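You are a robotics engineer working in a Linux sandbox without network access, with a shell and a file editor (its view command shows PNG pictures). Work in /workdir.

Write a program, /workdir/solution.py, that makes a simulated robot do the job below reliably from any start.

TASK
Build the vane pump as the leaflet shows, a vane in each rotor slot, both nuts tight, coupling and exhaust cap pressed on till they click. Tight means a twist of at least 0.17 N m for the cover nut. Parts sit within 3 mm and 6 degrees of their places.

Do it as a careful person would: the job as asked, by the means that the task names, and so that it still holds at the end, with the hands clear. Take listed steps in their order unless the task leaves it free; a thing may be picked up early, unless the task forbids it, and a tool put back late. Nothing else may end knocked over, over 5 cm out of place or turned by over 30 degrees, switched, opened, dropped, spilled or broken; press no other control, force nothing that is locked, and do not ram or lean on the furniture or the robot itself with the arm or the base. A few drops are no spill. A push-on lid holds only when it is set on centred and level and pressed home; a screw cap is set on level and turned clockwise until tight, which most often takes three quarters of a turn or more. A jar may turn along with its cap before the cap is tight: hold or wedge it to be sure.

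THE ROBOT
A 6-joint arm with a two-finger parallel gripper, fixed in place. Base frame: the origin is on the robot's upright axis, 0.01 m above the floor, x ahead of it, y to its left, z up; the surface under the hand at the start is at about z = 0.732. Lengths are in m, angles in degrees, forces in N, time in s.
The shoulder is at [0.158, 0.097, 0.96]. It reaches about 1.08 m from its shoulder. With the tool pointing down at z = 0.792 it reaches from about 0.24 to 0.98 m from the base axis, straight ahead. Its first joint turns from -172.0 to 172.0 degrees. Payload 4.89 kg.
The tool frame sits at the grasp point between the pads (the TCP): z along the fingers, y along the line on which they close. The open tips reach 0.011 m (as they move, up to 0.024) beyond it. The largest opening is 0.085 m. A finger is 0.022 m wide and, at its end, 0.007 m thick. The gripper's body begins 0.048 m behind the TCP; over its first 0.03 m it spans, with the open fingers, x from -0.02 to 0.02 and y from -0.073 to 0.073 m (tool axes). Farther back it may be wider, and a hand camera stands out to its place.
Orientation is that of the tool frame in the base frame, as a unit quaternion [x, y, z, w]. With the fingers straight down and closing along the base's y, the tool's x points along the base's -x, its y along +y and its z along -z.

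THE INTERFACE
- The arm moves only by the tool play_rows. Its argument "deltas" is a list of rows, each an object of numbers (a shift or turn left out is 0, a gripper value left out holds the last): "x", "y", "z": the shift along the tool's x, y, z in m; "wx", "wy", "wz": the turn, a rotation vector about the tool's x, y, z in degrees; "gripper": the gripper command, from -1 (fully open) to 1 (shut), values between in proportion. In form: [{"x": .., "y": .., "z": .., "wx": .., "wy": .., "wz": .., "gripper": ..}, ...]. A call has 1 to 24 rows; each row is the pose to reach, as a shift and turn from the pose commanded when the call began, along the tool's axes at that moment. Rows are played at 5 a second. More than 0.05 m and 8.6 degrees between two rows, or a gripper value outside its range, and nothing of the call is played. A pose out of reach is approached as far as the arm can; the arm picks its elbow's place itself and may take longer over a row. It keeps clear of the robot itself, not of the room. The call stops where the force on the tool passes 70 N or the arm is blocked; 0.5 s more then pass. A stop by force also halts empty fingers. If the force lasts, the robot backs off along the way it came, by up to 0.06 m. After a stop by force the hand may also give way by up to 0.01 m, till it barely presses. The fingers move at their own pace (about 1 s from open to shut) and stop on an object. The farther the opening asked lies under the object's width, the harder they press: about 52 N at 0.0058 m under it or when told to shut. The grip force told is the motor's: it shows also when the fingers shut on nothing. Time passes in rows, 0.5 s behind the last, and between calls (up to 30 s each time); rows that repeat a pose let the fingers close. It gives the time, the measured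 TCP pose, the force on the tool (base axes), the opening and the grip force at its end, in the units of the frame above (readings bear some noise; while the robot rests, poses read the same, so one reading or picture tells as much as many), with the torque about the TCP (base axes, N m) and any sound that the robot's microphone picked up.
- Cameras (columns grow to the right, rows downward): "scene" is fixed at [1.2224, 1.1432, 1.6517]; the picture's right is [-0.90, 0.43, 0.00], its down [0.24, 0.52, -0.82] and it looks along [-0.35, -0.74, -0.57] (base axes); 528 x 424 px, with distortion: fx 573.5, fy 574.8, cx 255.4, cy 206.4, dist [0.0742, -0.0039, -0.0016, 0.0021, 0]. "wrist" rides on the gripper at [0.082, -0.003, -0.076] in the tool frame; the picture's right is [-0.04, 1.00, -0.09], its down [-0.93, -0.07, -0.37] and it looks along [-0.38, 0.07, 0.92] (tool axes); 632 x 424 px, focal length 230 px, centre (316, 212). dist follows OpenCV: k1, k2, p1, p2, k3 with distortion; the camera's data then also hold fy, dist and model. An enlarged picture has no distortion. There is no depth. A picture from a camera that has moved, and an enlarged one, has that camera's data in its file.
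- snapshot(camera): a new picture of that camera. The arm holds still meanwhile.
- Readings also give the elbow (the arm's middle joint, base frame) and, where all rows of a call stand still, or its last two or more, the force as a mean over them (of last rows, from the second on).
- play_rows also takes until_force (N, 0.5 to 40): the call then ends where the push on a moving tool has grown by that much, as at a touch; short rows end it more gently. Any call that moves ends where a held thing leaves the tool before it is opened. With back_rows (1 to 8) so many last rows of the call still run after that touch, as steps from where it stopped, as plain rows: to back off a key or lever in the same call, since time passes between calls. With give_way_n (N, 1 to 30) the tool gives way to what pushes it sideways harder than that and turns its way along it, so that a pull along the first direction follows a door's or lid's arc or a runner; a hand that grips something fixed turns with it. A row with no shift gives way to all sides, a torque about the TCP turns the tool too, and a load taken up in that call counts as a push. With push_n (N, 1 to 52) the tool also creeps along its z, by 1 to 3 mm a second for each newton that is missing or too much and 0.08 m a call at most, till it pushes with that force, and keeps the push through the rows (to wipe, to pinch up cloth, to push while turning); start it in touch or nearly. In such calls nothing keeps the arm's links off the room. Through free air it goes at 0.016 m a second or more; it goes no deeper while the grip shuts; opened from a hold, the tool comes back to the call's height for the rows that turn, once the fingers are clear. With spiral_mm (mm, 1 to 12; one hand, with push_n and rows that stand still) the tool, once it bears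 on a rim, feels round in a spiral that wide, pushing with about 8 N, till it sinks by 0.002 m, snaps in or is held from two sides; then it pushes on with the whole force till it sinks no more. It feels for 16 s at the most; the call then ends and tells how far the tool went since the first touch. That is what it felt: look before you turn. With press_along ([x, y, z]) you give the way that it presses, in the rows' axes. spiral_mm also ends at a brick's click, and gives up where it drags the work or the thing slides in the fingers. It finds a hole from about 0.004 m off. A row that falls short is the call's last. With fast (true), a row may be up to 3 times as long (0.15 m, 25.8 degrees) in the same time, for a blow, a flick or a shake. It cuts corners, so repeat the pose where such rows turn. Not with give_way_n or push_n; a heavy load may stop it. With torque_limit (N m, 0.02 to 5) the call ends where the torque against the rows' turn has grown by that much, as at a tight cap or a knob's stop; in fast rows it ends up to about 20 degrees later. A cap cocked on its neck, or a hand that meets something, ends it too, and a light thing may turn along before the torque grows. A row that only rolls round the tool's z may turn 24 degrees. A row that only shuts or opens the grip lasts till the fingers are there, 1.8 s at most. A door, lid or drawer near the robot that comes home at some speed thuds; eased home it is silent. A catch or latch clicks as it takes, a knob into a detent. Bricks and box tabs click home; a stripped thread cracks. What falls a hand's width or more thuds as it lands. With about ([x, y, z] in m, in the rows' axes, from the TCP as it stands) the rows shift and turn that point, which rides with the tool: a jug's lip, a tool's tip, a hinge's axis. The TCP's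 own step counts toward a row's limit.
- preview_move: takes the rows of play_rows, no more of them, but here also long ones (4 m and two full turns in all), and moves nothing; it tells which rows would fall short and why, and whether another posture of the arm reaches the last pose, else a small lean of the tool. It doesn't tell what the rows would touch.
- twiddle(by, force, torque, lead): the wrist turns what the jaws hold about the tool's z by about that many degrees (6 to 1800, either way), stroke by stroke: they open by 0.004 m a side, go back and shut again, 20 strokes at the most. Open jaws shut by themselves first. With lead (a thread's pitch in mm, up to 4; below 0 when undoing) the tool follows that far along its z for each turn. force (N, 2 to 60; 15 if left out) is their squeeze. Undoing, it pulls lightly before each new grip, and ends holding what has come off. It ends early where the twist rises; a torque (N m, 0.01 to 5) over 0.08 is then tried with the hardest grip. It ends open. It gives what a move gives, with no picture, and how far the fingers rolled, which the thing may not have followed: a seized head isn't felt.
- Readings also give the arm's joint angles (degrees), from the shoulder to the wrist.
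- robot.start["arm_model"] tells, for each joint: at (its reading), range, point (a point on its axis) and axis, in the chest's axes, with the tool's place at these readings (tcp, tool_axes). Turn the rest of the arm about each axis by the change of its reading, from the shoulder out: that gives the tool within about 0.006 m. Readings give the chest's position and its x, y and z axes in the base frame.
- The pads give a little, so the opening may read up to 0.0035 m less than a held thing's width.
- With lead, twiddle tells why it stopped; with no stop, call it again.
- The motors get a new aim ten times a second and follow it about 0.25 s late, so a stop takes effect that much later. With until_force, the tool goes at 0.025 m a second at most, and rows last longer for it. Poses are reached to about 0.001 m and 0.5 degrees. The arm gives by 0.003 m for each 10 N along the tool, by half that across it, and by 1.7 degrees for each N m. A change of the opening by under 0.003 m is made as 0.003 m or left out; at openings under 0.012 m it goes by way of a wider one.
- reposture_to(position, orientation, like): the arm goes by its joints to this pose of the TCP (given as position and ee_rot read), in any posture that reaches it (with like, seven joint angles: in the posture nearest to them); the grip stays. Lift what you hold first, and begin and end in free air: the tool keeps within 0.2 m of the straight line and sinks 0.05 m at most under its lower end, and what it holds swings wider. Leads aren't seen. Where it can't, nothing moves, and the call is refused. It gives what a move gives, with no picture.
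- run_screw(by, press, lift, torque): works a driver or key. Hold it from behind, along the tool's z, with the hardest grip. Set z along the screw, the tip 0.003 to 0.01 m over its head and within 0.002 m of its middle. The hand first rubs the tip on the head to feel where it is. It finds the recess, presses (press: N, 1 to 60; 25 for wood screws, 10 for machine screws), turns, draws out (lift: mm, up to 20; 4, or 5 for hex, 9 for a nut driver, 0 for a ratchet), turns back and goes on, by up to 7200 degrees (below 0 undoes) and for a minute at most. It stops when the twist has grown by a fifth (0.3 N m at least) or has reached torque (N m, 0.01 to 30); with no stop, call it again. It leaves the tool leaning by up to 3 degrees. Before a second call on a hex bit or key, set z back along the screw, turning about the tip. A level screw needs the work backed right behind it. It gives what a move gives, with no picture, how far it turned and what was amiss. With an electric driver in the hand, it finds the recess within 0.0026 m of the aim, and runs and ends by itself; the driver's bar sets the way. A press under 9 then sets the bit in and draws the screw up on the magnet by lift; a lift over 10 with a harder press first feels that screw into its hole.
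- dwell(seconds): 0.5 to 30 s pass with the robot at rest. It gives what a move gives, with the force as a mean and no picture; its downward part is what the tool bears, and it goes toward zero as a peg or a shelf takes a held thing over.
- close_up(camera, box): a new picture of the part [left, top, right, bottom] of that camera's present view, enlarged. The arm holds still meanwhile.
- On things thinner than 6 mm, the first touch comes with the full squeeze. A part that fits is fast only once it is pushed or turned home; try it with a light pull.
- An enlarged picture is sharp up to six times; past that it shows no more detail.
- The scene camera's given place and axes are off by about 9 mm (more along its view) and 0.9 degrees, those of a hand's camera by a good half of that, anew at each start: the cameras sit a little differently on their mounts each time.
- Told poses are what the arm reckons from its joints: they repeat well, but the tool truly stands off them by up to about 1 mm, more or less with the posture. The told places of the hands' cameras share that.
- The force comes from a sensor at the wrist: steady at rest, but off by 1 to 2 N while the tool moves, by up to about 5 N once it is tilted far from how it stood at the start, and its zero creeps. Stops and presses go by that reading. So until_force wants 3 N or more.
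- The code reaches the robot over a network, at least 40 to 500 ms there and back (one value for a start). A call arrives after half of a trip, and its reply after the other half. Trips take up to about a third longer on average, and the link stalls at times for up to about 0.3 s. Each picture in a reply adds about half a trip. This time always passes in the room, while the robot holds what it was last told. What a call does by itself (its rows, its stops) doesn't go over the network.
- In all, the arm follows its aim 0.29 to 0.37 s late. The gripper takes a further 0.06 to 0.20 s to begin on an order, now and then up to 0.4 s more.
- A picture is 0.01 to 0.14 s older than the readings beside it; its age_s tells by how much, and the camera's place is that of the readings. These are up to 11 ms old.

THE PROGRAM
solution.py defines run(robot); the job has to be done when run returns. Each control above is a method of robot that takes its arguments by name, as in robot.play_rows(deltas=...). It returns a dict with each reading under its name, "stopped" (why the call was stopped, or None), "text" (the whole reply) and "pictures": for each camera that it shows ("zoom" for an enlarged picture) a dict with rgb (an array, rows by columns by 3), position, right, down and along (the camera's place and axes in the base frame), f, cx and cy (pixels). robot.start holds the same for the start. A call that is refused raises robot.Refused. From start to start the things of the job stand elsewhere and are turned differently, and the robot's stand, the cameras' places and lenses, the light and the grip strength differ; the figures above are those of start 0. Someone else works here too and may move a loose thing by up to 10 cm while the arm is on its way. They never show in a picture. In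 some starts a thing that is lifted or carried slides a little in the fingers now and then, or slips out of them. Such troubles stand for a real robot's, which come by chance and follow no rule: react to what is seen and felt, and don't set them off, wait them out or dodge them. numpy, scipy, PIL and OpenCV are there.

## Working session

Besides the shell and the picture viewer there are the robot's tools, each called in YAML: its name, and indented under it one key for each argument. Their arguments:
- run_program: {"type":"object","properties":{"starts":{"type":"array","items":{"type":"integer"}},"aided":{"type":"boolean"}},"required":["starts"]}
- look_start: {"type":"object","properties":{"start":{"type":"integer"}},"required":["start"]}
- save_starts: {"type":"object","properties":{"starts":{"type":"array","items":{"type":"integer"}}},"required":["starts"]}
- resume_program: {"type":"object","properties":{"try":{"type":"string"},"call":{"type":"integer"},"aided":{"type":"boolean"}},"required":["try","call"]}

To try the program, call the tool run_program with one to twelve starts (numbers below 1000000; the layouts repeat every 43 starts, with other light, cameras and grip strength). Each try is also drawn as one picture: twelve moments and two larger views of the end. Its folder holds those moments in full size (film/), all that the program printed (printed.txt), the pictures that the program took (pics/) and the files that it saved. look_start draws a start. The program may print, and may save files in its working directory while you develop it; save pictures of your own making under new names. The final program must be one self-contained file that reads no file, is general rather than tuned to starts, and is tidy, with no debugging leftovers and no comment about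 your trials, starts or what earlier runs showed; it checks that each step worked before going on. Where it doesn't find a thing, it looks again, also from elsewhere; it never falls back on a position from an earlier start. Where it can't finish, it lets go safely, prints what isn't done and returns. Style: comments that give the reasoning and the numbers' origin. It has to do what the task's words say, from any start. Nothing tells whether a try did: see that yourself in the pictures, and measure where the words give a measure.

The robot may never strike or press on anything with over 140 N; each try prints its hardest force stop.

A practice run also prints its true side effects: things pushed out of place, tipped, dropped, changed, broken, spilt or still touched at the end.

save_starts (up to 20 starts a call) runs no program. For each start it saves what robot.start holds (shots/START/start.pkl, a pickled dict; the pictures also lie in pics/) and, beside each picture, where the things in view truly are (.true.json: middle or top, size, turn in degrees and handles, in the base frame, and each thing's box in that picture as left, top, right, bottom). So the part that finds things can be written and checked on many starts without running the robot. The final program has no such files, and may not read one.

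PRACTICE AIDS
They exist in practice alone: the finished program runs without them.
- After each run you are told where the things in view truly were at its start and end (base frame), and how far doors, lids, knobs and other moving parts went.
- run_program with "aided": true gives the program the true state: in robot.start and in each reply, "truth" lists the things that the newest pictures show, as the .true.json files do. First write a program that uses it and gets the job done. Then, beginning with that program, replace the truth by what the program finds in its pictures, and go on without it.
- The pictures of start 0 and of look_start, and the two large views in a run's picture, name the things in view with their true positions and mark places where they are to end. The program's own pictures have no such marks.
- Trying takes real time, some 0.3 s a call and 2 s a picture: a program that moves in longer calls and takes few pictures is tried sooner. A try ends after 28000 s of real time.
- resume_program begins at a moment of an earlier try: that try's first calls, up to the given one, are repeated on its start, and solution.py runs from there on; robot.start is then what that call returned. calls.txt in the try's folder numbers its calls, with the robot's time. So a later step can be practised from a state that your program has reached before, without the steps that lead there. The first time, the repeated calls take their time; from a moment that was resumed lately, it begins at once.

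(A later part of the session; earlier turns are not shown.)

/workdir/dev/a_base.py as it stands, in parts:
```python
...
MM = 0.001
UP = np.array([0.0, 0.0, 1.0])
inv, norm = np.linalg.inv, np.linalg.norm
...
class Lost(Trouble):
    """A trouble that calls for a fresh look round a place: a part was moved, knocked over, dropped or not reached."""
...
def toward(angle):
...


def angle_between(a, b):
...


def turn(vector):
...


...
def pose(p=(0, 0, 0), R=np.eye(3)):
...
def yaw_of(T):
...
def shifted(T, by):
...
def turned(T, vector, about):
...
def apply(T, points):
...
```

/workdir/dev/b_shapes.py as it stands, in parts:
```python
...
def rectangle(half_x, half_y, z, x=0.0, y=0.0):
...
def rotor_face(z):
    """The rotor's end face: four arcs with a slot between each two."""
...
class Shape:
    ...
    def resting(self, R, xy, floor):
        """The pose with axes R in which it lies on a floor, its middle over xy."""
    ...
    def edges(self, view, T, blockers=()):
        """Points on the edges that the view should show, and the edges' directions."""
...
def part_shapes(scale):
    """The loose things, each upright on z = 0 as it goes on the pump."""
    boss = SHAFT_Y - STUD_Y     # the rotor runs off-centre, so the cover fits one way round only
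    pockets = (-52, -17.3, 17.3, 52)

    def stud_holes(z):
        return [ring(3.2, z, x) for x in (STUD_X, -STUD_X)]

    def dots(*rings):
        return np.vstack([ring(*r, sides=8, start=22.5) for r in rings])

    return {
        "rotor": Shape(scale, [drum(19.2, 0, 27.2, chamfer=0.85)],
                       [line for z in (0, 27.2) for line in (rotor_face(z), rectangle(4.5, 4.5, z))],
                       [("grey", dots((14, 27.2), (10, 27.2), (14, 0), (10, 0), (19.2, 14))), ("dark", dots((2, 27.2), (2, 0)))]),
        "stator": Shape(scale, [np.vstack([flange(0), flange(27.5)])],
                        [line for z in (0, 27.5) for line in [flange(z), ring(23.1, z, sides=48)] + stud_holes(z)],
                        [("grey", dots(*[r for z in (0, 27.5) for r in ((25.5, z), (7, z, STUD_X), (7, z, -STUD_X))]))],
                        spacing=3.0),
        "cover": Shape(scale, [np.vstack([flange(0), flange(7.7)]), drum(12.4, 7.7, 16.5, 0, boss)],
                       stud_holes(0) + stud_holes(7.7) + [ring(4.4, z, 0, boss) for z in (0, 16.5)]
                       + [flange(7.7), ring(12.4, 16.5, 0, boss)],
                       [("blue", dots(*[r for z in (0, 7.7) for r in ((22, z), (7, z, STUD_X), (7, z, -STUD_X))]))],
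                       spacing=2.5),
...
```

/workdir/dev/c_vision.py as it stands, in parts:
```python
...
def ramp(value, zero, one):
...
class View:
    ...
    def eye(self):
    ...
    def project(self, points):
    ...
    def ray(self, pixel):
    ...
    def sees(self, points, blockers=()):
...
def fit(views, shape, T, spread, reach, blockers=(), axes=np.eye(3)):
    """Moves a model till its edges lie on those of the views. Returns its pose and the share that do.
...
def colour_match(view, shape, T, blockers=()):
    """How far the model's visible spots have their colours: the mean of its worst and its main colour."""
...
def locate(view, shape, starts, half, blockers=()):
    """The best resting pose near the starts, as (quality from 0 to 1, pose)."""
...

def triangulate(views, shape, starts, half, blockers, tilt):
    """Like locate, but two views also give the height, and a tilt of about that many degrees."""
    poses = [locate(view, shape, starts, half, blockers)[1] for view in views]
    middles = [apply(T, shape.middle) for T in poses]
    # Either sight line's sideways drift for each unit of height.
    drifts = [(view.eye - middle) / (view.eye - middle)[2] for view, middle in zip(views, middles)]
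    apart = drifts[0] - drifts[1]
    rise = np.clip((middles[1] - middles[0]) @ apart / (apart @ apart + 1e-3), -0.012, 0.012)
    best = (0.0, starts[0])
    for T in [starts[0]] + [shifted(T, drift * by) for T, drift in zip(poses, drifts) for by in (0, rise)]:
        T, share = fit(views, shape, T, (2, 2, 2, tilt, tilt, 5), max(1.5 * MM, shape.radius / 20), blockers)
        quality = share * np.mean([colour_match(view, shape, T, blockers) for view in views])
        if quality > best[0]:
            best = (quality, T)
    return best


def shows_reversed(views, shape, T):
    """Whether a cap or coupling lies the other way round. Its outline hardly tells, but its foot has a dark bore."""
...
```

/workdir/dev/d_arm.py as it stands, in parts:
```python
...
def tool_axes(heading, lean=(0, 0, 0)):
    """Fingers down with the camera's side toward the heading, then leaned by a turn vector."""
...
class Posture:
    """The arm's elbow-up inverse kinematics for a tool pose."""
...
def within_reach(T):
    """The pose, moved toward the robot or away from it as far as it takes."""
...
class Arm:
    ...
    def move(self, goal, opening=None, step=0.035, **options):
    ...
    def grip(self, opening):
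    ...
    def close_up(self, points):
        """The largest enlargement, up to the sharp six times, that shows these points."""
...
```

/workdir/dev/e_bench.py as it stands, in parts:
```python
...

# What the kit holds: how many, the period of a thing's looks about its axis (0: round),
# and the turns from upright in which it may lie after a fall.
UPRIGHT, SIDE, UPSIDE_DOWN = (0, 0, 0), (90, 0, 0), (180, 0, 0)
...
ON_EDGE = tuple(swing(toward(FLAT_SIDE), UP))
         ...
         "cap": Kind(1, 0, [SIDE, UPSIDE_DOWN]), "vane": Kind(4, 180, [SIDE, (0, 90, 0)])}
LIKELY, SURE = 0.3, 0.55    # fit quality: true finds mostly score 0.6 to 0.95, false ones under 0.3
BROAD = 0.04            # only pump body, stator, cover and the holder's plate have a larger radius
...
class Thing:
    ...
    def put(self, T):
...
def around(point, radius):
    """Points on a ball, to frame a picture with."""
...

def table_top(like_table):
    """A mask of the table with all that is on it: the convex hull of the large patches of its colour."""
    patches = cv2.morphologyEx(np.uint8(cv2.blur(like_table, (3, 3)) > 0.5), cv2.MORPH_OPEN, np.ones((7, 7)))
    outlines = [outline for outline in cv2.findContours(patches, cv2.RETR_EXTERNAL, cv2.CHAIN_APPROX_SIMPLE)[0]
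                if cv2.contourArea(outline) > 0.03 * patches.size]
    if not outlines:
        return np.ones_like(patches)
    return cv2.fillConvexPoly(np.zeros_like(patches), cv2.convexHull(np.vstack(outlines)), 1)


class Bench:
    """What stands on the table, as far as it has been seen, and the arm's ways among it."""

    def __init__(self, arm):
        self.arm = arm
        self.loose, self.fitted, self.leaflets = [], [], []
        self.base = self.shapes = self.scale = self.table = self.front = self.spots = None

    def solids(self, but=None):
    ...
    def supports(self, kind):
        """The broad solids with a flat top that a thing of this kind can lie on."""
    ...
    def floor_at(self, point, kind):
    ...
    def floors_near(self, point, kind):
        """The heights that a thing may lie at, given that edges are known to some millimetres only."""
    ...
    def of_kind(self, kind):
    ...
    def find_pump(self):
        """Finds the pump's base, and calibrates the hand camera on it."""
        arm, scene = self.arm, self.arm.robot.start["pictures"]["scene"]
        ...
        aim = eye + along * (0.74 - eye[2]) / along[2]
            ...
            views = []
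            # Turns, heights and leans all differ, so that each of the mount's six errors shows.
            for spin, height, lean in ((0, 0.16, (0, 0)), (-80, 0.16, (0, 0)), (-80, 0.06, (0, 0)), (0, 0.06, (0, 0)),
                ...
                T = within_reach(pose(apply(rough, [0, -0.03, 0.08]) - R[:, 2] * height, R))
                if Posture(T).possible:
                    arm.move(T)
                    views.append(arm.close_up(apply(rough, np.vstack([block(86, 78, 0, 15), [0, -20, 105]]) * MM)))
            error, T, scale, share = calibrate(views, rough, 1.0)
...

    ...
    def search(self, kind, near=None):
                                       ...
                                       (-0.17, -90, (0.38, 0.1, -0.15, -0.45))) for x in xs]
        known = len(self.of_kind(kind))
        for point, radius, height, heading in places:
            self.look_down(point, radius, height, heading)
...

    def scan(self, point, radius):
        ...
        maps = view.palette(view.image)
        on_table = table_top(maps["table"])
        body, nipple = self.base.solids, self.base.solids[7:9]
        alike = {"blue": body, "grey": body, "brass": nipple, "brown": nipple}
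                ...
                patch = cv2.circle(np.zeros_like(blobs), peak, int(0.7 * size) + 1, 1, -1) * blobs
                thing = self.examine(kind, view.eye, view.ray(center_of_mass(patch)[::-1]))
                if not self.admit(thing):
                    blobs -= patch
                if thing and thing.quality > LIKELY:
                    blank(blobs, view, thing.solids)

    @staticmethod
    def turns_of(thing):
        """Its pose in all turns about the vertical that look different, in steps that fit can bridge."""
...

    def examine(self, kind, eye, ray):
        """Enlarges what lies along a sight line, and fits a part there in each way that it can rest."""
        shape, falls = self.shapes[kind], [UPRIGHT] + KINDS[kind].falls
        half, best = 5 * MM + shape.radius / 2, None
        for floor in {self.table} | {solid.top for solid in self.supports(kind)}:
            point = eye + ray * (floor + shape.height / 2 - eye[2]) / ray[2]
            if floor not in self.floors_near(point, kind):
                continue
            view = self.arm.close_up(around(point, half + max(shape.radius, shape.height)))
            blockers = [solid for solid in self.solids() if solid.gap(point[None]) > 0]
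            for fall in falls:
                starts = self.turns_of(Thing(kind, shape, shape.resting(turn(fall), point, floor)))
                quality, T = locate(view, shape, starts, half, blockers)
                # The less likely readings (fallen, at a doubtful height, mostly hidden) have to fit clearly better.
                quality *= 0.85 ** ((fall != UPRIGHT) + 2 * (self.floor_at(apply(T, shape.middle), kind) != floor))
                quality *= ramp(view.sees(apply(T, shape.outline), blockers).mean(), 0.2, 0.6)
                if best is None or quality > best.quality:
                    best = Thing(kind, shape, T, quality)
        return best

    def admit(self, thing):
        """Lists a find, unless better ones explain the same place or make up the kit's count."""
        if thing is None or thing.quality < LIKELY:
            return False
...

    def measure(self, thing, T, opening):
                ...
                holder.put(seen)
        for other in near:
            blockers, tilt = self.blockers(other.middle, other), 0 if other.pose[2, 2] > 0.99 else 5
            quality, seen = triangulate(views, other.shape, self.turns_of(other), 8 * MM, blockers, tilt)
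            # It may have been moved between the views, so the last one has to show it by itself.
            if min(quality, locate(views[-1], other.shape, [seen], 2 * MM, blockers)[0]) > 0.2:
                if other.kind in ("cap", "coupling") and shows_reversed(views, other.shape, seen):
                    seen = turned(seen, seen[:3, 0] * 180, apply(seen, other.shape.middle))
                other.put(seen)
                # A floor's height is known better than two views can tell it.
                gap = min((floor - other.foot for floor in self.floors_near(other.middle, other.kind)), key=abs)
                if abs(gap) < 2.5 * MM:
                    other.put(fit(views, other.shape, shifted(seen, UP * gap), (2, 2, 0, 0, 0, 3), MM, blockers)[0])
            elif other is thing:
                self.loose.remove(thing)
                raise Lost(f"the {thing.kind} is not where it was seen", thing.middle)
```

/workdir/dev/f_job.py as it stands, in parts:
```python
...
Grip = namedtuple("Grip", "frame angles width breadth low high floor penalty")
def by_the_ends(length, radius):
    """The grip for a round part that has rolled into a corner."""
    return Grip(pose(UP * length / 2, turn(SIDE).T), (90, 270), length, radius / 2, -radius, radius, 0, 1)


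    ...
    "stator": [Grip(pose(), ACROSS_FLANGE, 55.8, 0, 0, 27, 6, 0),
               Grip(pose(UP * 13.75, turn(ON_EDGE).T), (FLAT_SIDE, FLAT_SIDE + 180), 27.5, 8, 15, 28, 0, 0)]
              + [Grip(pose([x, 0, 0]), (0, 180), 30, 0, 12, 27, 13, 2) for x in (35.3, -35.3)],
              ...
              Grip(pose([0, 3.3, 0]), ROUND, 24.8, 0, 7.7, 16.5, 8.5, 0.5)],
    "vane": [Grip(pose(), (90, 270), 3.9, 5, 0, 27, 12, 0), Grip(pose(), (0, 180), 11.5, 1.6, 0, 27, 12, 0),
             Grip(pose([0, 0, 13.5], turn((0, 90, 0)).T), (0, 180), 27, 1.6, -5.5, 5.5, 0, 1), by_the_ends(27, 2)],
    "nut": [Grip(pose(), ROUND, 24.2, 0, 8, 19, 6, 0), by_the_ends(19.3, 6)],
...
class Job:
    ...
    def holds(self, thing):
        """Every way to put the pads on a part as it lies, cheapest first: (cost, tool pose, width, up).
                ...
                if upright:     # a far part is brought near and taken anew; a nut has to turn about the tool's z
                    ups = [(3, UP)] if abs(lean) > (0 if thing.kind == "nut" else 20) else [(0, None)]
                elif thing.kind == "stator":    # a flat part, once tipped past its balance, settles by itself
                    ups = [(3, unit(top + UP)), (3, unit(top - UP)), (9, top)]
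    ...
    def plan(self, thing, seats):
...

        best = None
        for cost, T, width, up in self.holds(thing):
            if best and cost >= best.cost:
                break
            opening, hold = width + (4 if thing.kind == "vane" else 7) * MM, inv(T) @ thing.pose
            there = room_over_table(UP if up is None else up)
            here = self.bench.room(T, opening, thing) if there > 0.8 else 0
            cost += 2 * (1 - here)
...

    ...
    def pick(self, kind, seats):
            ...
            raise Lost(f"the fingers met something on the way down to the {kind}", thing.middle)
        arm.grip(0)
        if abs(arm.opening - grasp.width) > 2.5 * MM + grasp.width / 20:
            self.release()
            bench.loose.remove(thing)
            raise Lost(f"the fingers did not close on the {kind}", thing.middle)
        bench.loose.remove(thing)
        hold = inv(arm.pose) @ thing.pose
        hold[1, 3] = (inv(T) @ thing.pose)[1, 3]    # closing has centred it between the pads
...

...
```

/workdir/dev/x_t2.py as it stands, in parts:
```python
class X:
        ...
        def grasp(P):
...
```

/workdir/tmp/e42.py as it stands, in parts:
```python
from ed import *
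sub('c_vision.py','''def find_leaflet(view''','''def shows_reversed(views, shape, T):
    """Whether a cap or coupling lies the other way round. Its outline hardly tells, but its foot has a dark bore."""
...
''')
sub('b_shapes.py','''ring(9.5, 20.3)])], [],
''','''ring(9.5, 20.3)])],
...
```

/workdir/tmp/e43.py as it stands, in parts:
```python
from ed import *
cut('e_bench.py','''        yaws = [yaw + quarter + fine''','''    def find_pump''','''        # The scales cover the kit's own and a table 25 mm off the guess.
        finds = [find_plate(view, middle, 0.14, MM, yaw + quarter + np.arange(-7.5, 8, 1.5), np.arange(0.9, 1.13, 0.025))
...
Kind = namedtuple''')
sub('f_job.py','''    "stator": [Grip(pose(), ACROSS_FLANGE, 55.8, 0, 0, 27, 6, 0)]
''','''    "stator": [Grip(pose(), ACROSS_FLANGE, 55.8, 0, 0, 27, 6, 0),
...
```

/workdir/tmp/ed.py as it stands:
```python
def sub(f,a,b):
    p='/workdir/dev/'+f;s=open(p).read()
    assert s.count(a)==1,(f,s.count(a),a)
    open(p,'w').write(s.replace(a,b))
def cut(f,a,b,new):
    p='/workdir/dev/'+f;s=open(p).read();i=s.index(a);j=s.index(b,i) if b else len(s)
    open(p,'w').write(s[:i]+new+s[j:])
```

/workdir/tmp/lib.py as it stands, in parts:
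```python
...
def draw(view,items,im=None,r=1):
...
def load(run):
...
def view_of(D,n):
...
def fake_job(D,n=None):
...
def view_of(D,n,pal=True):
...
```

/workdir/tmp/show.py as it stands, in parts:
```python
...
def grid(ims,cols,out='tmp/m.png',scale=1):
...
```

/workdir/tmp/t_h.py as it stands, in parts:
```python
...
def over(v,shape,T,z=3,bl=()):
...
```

```bash
cd /workdir && cp -r dev tmp/dev_bak39 && cat > tmp/e44.py <<'EOF'
from ed import *
cut('e_bench.py','''            # Turns, heights and leans all differ''','''                if Posture(T).possible:
                    arm.move(T)
                    views.append''','''            # Turns, heights, shifts and leans all differ, so that each of the mount's six errors shows.
            for spin, height, aside, lean in (
                    (0, 0.14, 0.1, (0, 0)), (0, 0.14, -0.1, (0, 0)), (-80, 0.16, 0, (0, 0)), (-80, 0.06, 0, (0, 0)),
                    (0, 0.06, -0.07, (0, 0)), (0, 0.06, 0.07, (0, 0)), (80, 0.06, 0, (0, 0)), (80, 0.16, 0, (0, 0)),
                    (0, 0.09, 0, (-20, 0)), (0, 0.09, 0, (0, 20)), (0, 0.09, 0, (0, -20)), (0, 0.09, 0, (20, 0))):
                R = tool_axes(yaw_of(rough) - 90 + spin, rough[:3, :2] @ lean)
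                T = within_reach(pose(apply(rough, [aside, -0.03, 0.08]) - R[:, 2] * height, R))
''')
cut('e_bench.py','''# What the kit holds''','''LIKELY, SURE''','''def lying(tilt, roll=0):
    """A part's axes when it is rolled about its own z and then tipped over."""
    return turn((tilt, 0, 0)) @ turn(UP * roll)


# What the kit holds: how many, the period of a thing's looks about its axis (0: round), and the ways in
# which it may lie after a fall. Nut and strainer may rest on both their rims, a vane on a pocket's edge.
FLAT_SIDE = 25.9    # the roll that stands the flange on one of its straight sides
Kind = namedtuple("Kind", "count period falls")
KINDS = {"cover": Kind(1, 360, [lying(180)]),
         "stator": Kind(1, 180, [lying(90, FLAT_SIDE)]),
         "holder": Kind(1, 180, []),
         "rotor": Kind(1, 90, [lying(90, roll) for roll in range(0, 46, 15)]),
         "strainer": Kind(1, 0, [lying(72), lying(90), lying(180)]),
         "nut": Kind(2, 0, [lying(59), lying(90), lying(180)]),
         "coupling": Kind(1, 0, [lying(90), lying(180)]),
         "cap": Kind(1, 0, [lying(90), lying(180)]),
         "vane": Kind(4, 180, [lying(tilt, roll) for tilt in (90, 66, 40) for roll in (0, 90)] + [lying(90, 40)])}
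''')
cut('e_bench.py','''    def examine(self''','''    def admit''','''    def examine(self, kind, eye, ray):
        """Enlarges what lies along a sight line, and fits a part there in each way that it can rest."""
        shape, finds = self.shapes[kind], []
        half = 5 * MM + shape.radius / 2
        for floor in {self.table} | {solid.top for solid in self.supports(kind)}:
            point = eye + ray * (floor + shape.height / 2 - eye[2]) / ray[2]
            if floor not in self.floors_near(point, kind):
                continue
            view = self.arm.close_up(around(point, half + max(shape.radius, shape.height)))
            blockers = [solid for solid in self.solids() if solid.gap(point[None]) > 0]
            fits = [locate(view, shape, self.turns_of(kind, shape.resting(R, point, floor)), half, blockers)
                    for R in [lying(0)] + KINDS[kind].falls]
            quality, T = max(fits, key=lambda found: found[0])
            if 0.1 < quality < SURE and kind != "holder":
                fits.append(fit_leaning(view, shape, T, blockers))
            for quality, T in fits:
                # The less likely readings (fallen, at a doubtful height, mostly hidden) have to fit clearly better.
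                quality *= 0.85 ** ((T[2, 2] < 0.999) + 2 * (self.floor_at(apply(T, shape.middle), kind) != floor))
                quality *= ramp(view.sees(apply(T, shape.outline), blockers).mean(), 0.2, 0.6)
                finds.append(Thing(kind, shape, T, quality))
        return max(finds, key=lambda thing: thing.quality, default=None)

''')
cut('e_bench.py','''    @staticmethod
    def turns_of''','''    def examine''','''    def turns_of(self, kind, T):
        """A part's pose in all turns about the vertical that look different, in steps that fit can bridge."""
        shape, span = self.shapes[kind], KINDS[kind].period if abs(T[2, 2]) > 0.999 else 360
        step = np.degrees(min(0.25, 3.5 * MM / shape.radius))
        return [turned(T, UP * yaw, apply(T, shape.middle)) for yaw in np.arange(0, max(span, 1), step)]

''')
sub('c_vision.py','''def triangulate(''','''def fit_leaning(view, shape, T, blockers):
    """Like locate, for a thing that has one side up on some edge. T is its best level fit."""
    top = apply(T, shape.middle)
    top[2] = apply(T, shape.corners)[:, 2].max()
    starts = [turned(T, 15 * toward(side), top) for side in range(0, 360, 60)]
    fits = [fit([view], shape, start, (3, 3, 3, 10, 10, 5), 3 * MM, blockers) for start in starts]
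    return max([(share * colour_match(view, shape, seen, blockers), seen) for seen, share in fits
                if angle_between(seen[2, :3], T[2, :3]) > 6], key=lambda found: found[0], default=(0.0, T))


def triangulate(''')
cut('e_bench.py','''        for other in near:
            blockers, tilt''',None,'''        for other in near:
            if not self.refine(other, views) and other is thing:
                self.loose.remove(thing)
                raise Lost(f"the {thing.kind} is not where it was seen", thing.middle)

    def refine(self, thing, views):
        """Corrects a thing's pose by two close views. Returns whether they show it."""
        kind, shape, blockers = thing.kind, thing.shape, self.blockers(thing.middle, thing)

        def judged(T):
            tilt = 0 if abs(T[2, 2]) > 0.999 else 8
            quality, seen = triangulate(views, shape, self.turns_of(kind, T), 8 * MM, blockers, tilt)
            return quality * (0.85 if tilt else 1), seen

        fits = [judged(thing.pose)]
        if fits[0][0] < SURE:
            floor = self.floor_at(thing.middle, kind)
            fits += [judged(shape.resting(R, thing.middle, floor)) for R in [lying(0)] + KINDS[kind].falls]
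        quality, seen = max(fits, key=lambda found: found[0])
        if kind in ("cap", "coupling") and shows_reversed(views, shape, seen):
            seen = turned(seen, seen[:3, 0] * 180, apply(seen, shape.middle))
        # A floor's height is known better than two views can tell it.
        foot = apply(seen, shape.corners)[:, 2].min()
        gap = min((floor - foot for floor in self.floors_near(apply(seen, shape.middle), kind)), key=abs)
        seen = shifted(seen, UP * gap * (abs(gap) < 2.5 * MM))
        # The last view has the last word: the part may have been moved between the two, and in the
        # posture of the grasp the arm's own error drops out.
        last, seen = locate(views[-1], shape, [seen], 2.5 * MM, blockers)
        if min(quality, last) > 0.2:
            thing.put(seen)
        return min(quality, last) > 0.2


''')
sub('e_bench.py','''                thing = self.examine(kind, view.eye, view.ray(center_of_mass(patch)[::-1]))
''','''                thing = self.examine(kind, view.eye, view.ray(center_of_mass(patch)[::-1]))
                if thing and cv2.pointPolygonTest(table, view.project(thing.middle).tolist(), False) < 0:
                    thing = None
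''')
sub('e_bench.py','''        on_table = table_top(maps["table"])
''','''        table = table_outline(maps["table"])
        on_table = cv2.fillConvexPoly(np.zeros(view.size[::-1], np.uint8), table, 1)
''')
cut('e_bench.py','def table_top','class Bench','''def table_outline(like_table):
    """The table with all that is on it: the convex hull of the large patches of its colour, in pixels."""
    patches = cv2.morphologyEx(np.uint8(cv2.blur(like_table, (3, 3)) > 0.5), cv2.MORPH_OPEN, np.ones((7, 7)))
    for mask in (patches, np.ones_like(patches)):
        outlines = [outline for outline in cv2.findContours(mask, cv2.RETR_EXTERNAL, cv2.CHAIN_APPROX_SIMPLE)[0]
                    if cv2.contourArea(outline) > 0.03 * mask.size]
        if outlines:
            return cv2.convexHull(np.vstack(outlines))


''')
sub('e_bench.py','''        known = len(self.of_kind(kind))
''','''        for thing in self.loose:    # a falling part may have knocked its neighbours, so they are looked at anew
            if near is not None and norm((thing.middle - near)[:2]) < 0.09 and thing.shape.radius < BROAD:
                thing.quality = LIKELY
        known = len(self.of_kind(kind))
''')
sub('b_shapes.py','''                       [line for z in (0, 27.2) for line in (rotor_face(z), rectangle(4.5, 4.5, z))],
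''','''                       [line for z in (0, 27.2) for line in (rotor_face(z), rectangle(4.5, 4.5, z))]
                       + [slot_mouth @ turn(UP * a).T for a in (0, 90, 180, 270)],
''')
sub('b_shapes.py','''    pockets = (-52, -17.3, 17.3, 52)
''','''    pockets = (-52, -17.3, 17.3, 52)
    slot_mouth = np.array([[19.1, -2.25, 1], [19.1, 2.25, 1], [19.1, 2.25, 26.2], [19.1, -2.25, 26.2]])
''')
sub('f_job.py','turn(SIDE).T), (90, 270)','lying(90).T), (90, 270)')
sub('f_job.py','turn(ON_EDGE).T), (FLAT_SIDE, FLAT_SIDE + 180)','lying(90, FLAT_SIDE).T), (90, 270)')
sub('f_job.py','''    "vane": [Grip(pose(), (90, 270), 3.9, 5, 0, 27, 12, 0), Grip(pose(), (0, 180), 11.5, 1.6, 0, 27, 12, 0),
             Grip(pose([0, 0, 13.5], turn((0, 90, 0)).T), (0, 180), 27, 1.6, -5.5, 5.5, 0, 1), by_the_ends(27, 2)],''',
'''    # A lying vane is pinched by the pads' corners only, and these have to keep off its ends.
    "vane": [Grip(pose(), (90, 270), 3.9, 5, 0, 27, 12, 0), Grip(pose(), (0, 180), 11.5, 1, 3, 24, 12, 0),
             Grip(pose(UP * 13.5, lying(90, 90).T), (90, 270), 27, 1.6, -5.5, 5.5, 0, 1), by_the_ends(27, 2)],''')
sub('f_job.py','''            opening, hold = width + (4 if thing.kind == "vane" else 7) * MM, inv(T) @ thing.pose
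''','''            opening, hold = width + spare, inv(T) @ thing.pose
''')
sub('f_job.py','''        best = None
        for cost, T, width, up in self.holds(thing):''','''        # Standing vanes leave little room between them and the holder's pockets.
        best, spare = None, (4 if thing.kind == "vane" and thing.pose[2, 2] > 0.99 else 7) * MM
        for cost, T, width, up in self.holds(thing):''')
sub('f_job.py','if there > 0.8 else 0','if there > 0.9 else 0')
sub('f_job.py','''                    ups = [(3, UP)] if abs(lean) > (0 if thing.kind == "nut" else 20) else [(0, None)]
''','''                    direct = top[2] > 0.995 and abs(lean) <= (0 if thing.kind == "nut" else 20)
                    ups = [(0, None)] if direct else [(3, UP)]
''')
sub('f_job.py','''        arm.grip(0)
        if abs(arm.opening - grasp.width) > 2.5 * MM + grasp.width / 20:
''','''        try:
            arm.grip(0)
            closed = abs(arm.opening - grasp.width) < 2.5 * MM + grasp.width / 20
        except Trouble:     # the tips reach out as they close, and may bear on something
            closed = False
        if not closed:
''')
EOF
cd tmp && python e44.py && cd .. && cat > tmp/t_x1.py <<'EOF'
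from lib import *
# replays examine pictures: run:n:kind
ims=[]
for a in sys.argv[1:]:
    run,n,kind=a.split(':');n=int(n);D=load(run[:4]+'start'+run[4:]);j=fake_job(D);b=j.bench;v=view_of(D,n)
    b.loose=b.of_kind('holder');b.fitted=[];j.arm.close_up=lambda p:v;t0=time.time()
    t=b.examine(kind,v.eye,v.ray(v.size/2))
    tr=[x for x in D['log'][n-1]['reply']['truth'] if kind in x['name'] and 'holder' not in x['name']];tr=tr and min(tr,key=lambda x:norm(x['centre']-t.middle))
    print(a,'%.2f'%t.quality,'tilt %d'%angle_between(t.pose[:3,2],UP),tr and ((t.middle-tr['centre'])/MM,tr['tilt']),'%.1fs'%(time.time()-t0))
    ims.append(draw(v,[(t.shape.edges(v,t.pose)[0],(0,255,0))]))
grid(ims,4,scale=0.5)
EOF
python tmp/t_x1.py 039_35:566:rotor 039_35:572:rotor 039_36:613:rotor 039_36:616:rotor 039_37:455:nut 039_37:71:vane 039_37:90:vane 039_37:92:vane 039_37:121:vane 039_37:195:vane 038_28:120:stator 038_32:143:stator
```

```text
039_35:566:rotor 0.17 tilt 0 [] 0.7s
039_35:572:rotor 0.62 tilt 22 [] 0.7s
039_36:613:rotor 0.20 tilt 81 (array([ 3.83, -4.94, -1.51]), 90) 0.7s
039_36:616:rotor 0.12 tilt 89 (array([1.94, 0.06, 0.89]), 90) 0.7s
039_37:455:nut 0.62 tilt 54 (array([-2.6 , -1.38,  1.22]), 54) 0.3s
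039_37:71:vane 0.52 tilt 89 (array([-0.74, -0.1 , -4.63]), 66) 0.9s
039_37:90:vane 0.67 tilt 65 (array([-1.41, -0.54,  0.75]), 66) 0.9s
039_37:92:vane 0.65 tilt 90 (array([-2.43, -1.23, -1.36]), 66) 0.9s
039_37:121:vane 0.62 tilt 89 (array([-5.49,  1.85, -4.63]), 66) 0.9s
039_37:195:vane 0.63 tilt 66 (array([-1.63, -0.48,  0.75]), 66) 0.9s
038_28:120:stator 0.52 tilt 93 (array([ 9.61, -1.92, -1.44]), 90) 0.4s
038_32:143:stator 0.38 tilt 90 [] 0.4s
```

View /workdir/tmp/m.png

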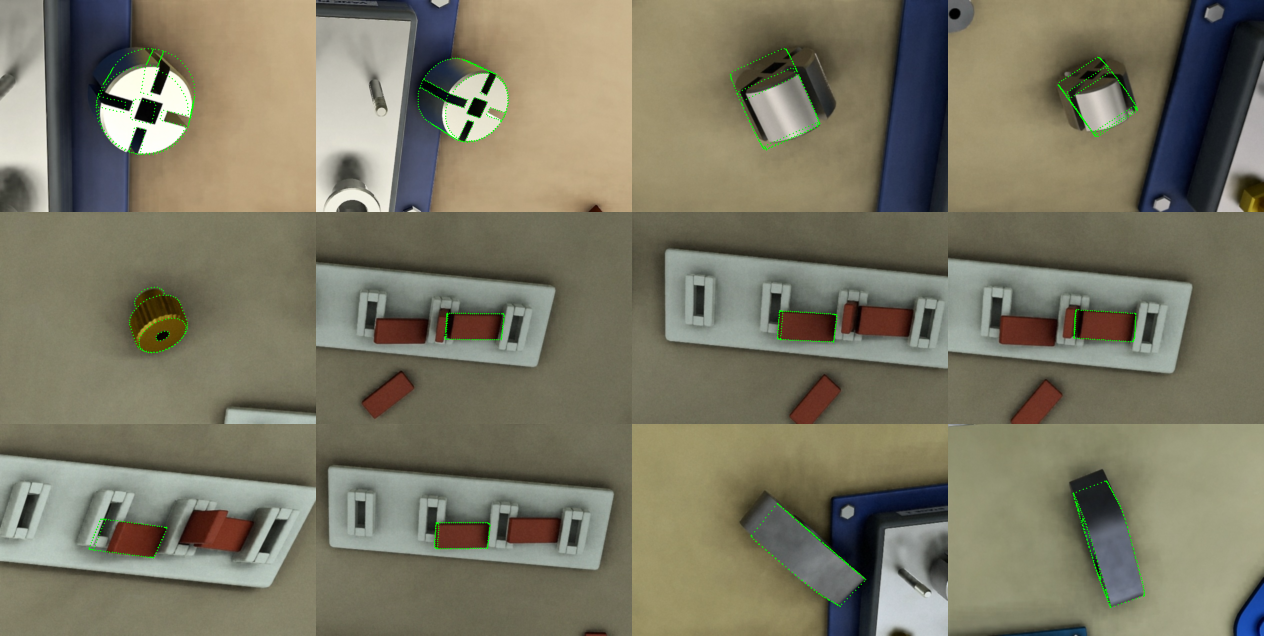

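```bash
cd /workdir && ls && wc -l dev/*.py && cat tmp/b.sh
```

```text
dev
pics
runs
shots
solution.py
start0
tmp
   102 dev/a_base.py
   184 dev/b_shapes.py
   364 dev/c_vision.py
   191 dev/d_arm.py
   391 dev/e_bench.py
    46 dev/explib.py
   584 dev/f_job.py
   118 dev/x_core.py
    34 dev/x_data.py
    79 dev/x_dbg.py
    22 dev/x_e1.py
    29 dev/x_e2.py
    27 dev/x_e3.py
    17 dev/x_e4.py
    40 dev/x_e5.py
    15 dev/x_run.py
    20 dev/x_t1.py
    58 dev/x_t2.py
    41 dev/x_util.py
  2362 total
cd /workdir; cat dev/[a-f]_*.py dev/x_dbg.py > solution.py; python -c "import solution"
```

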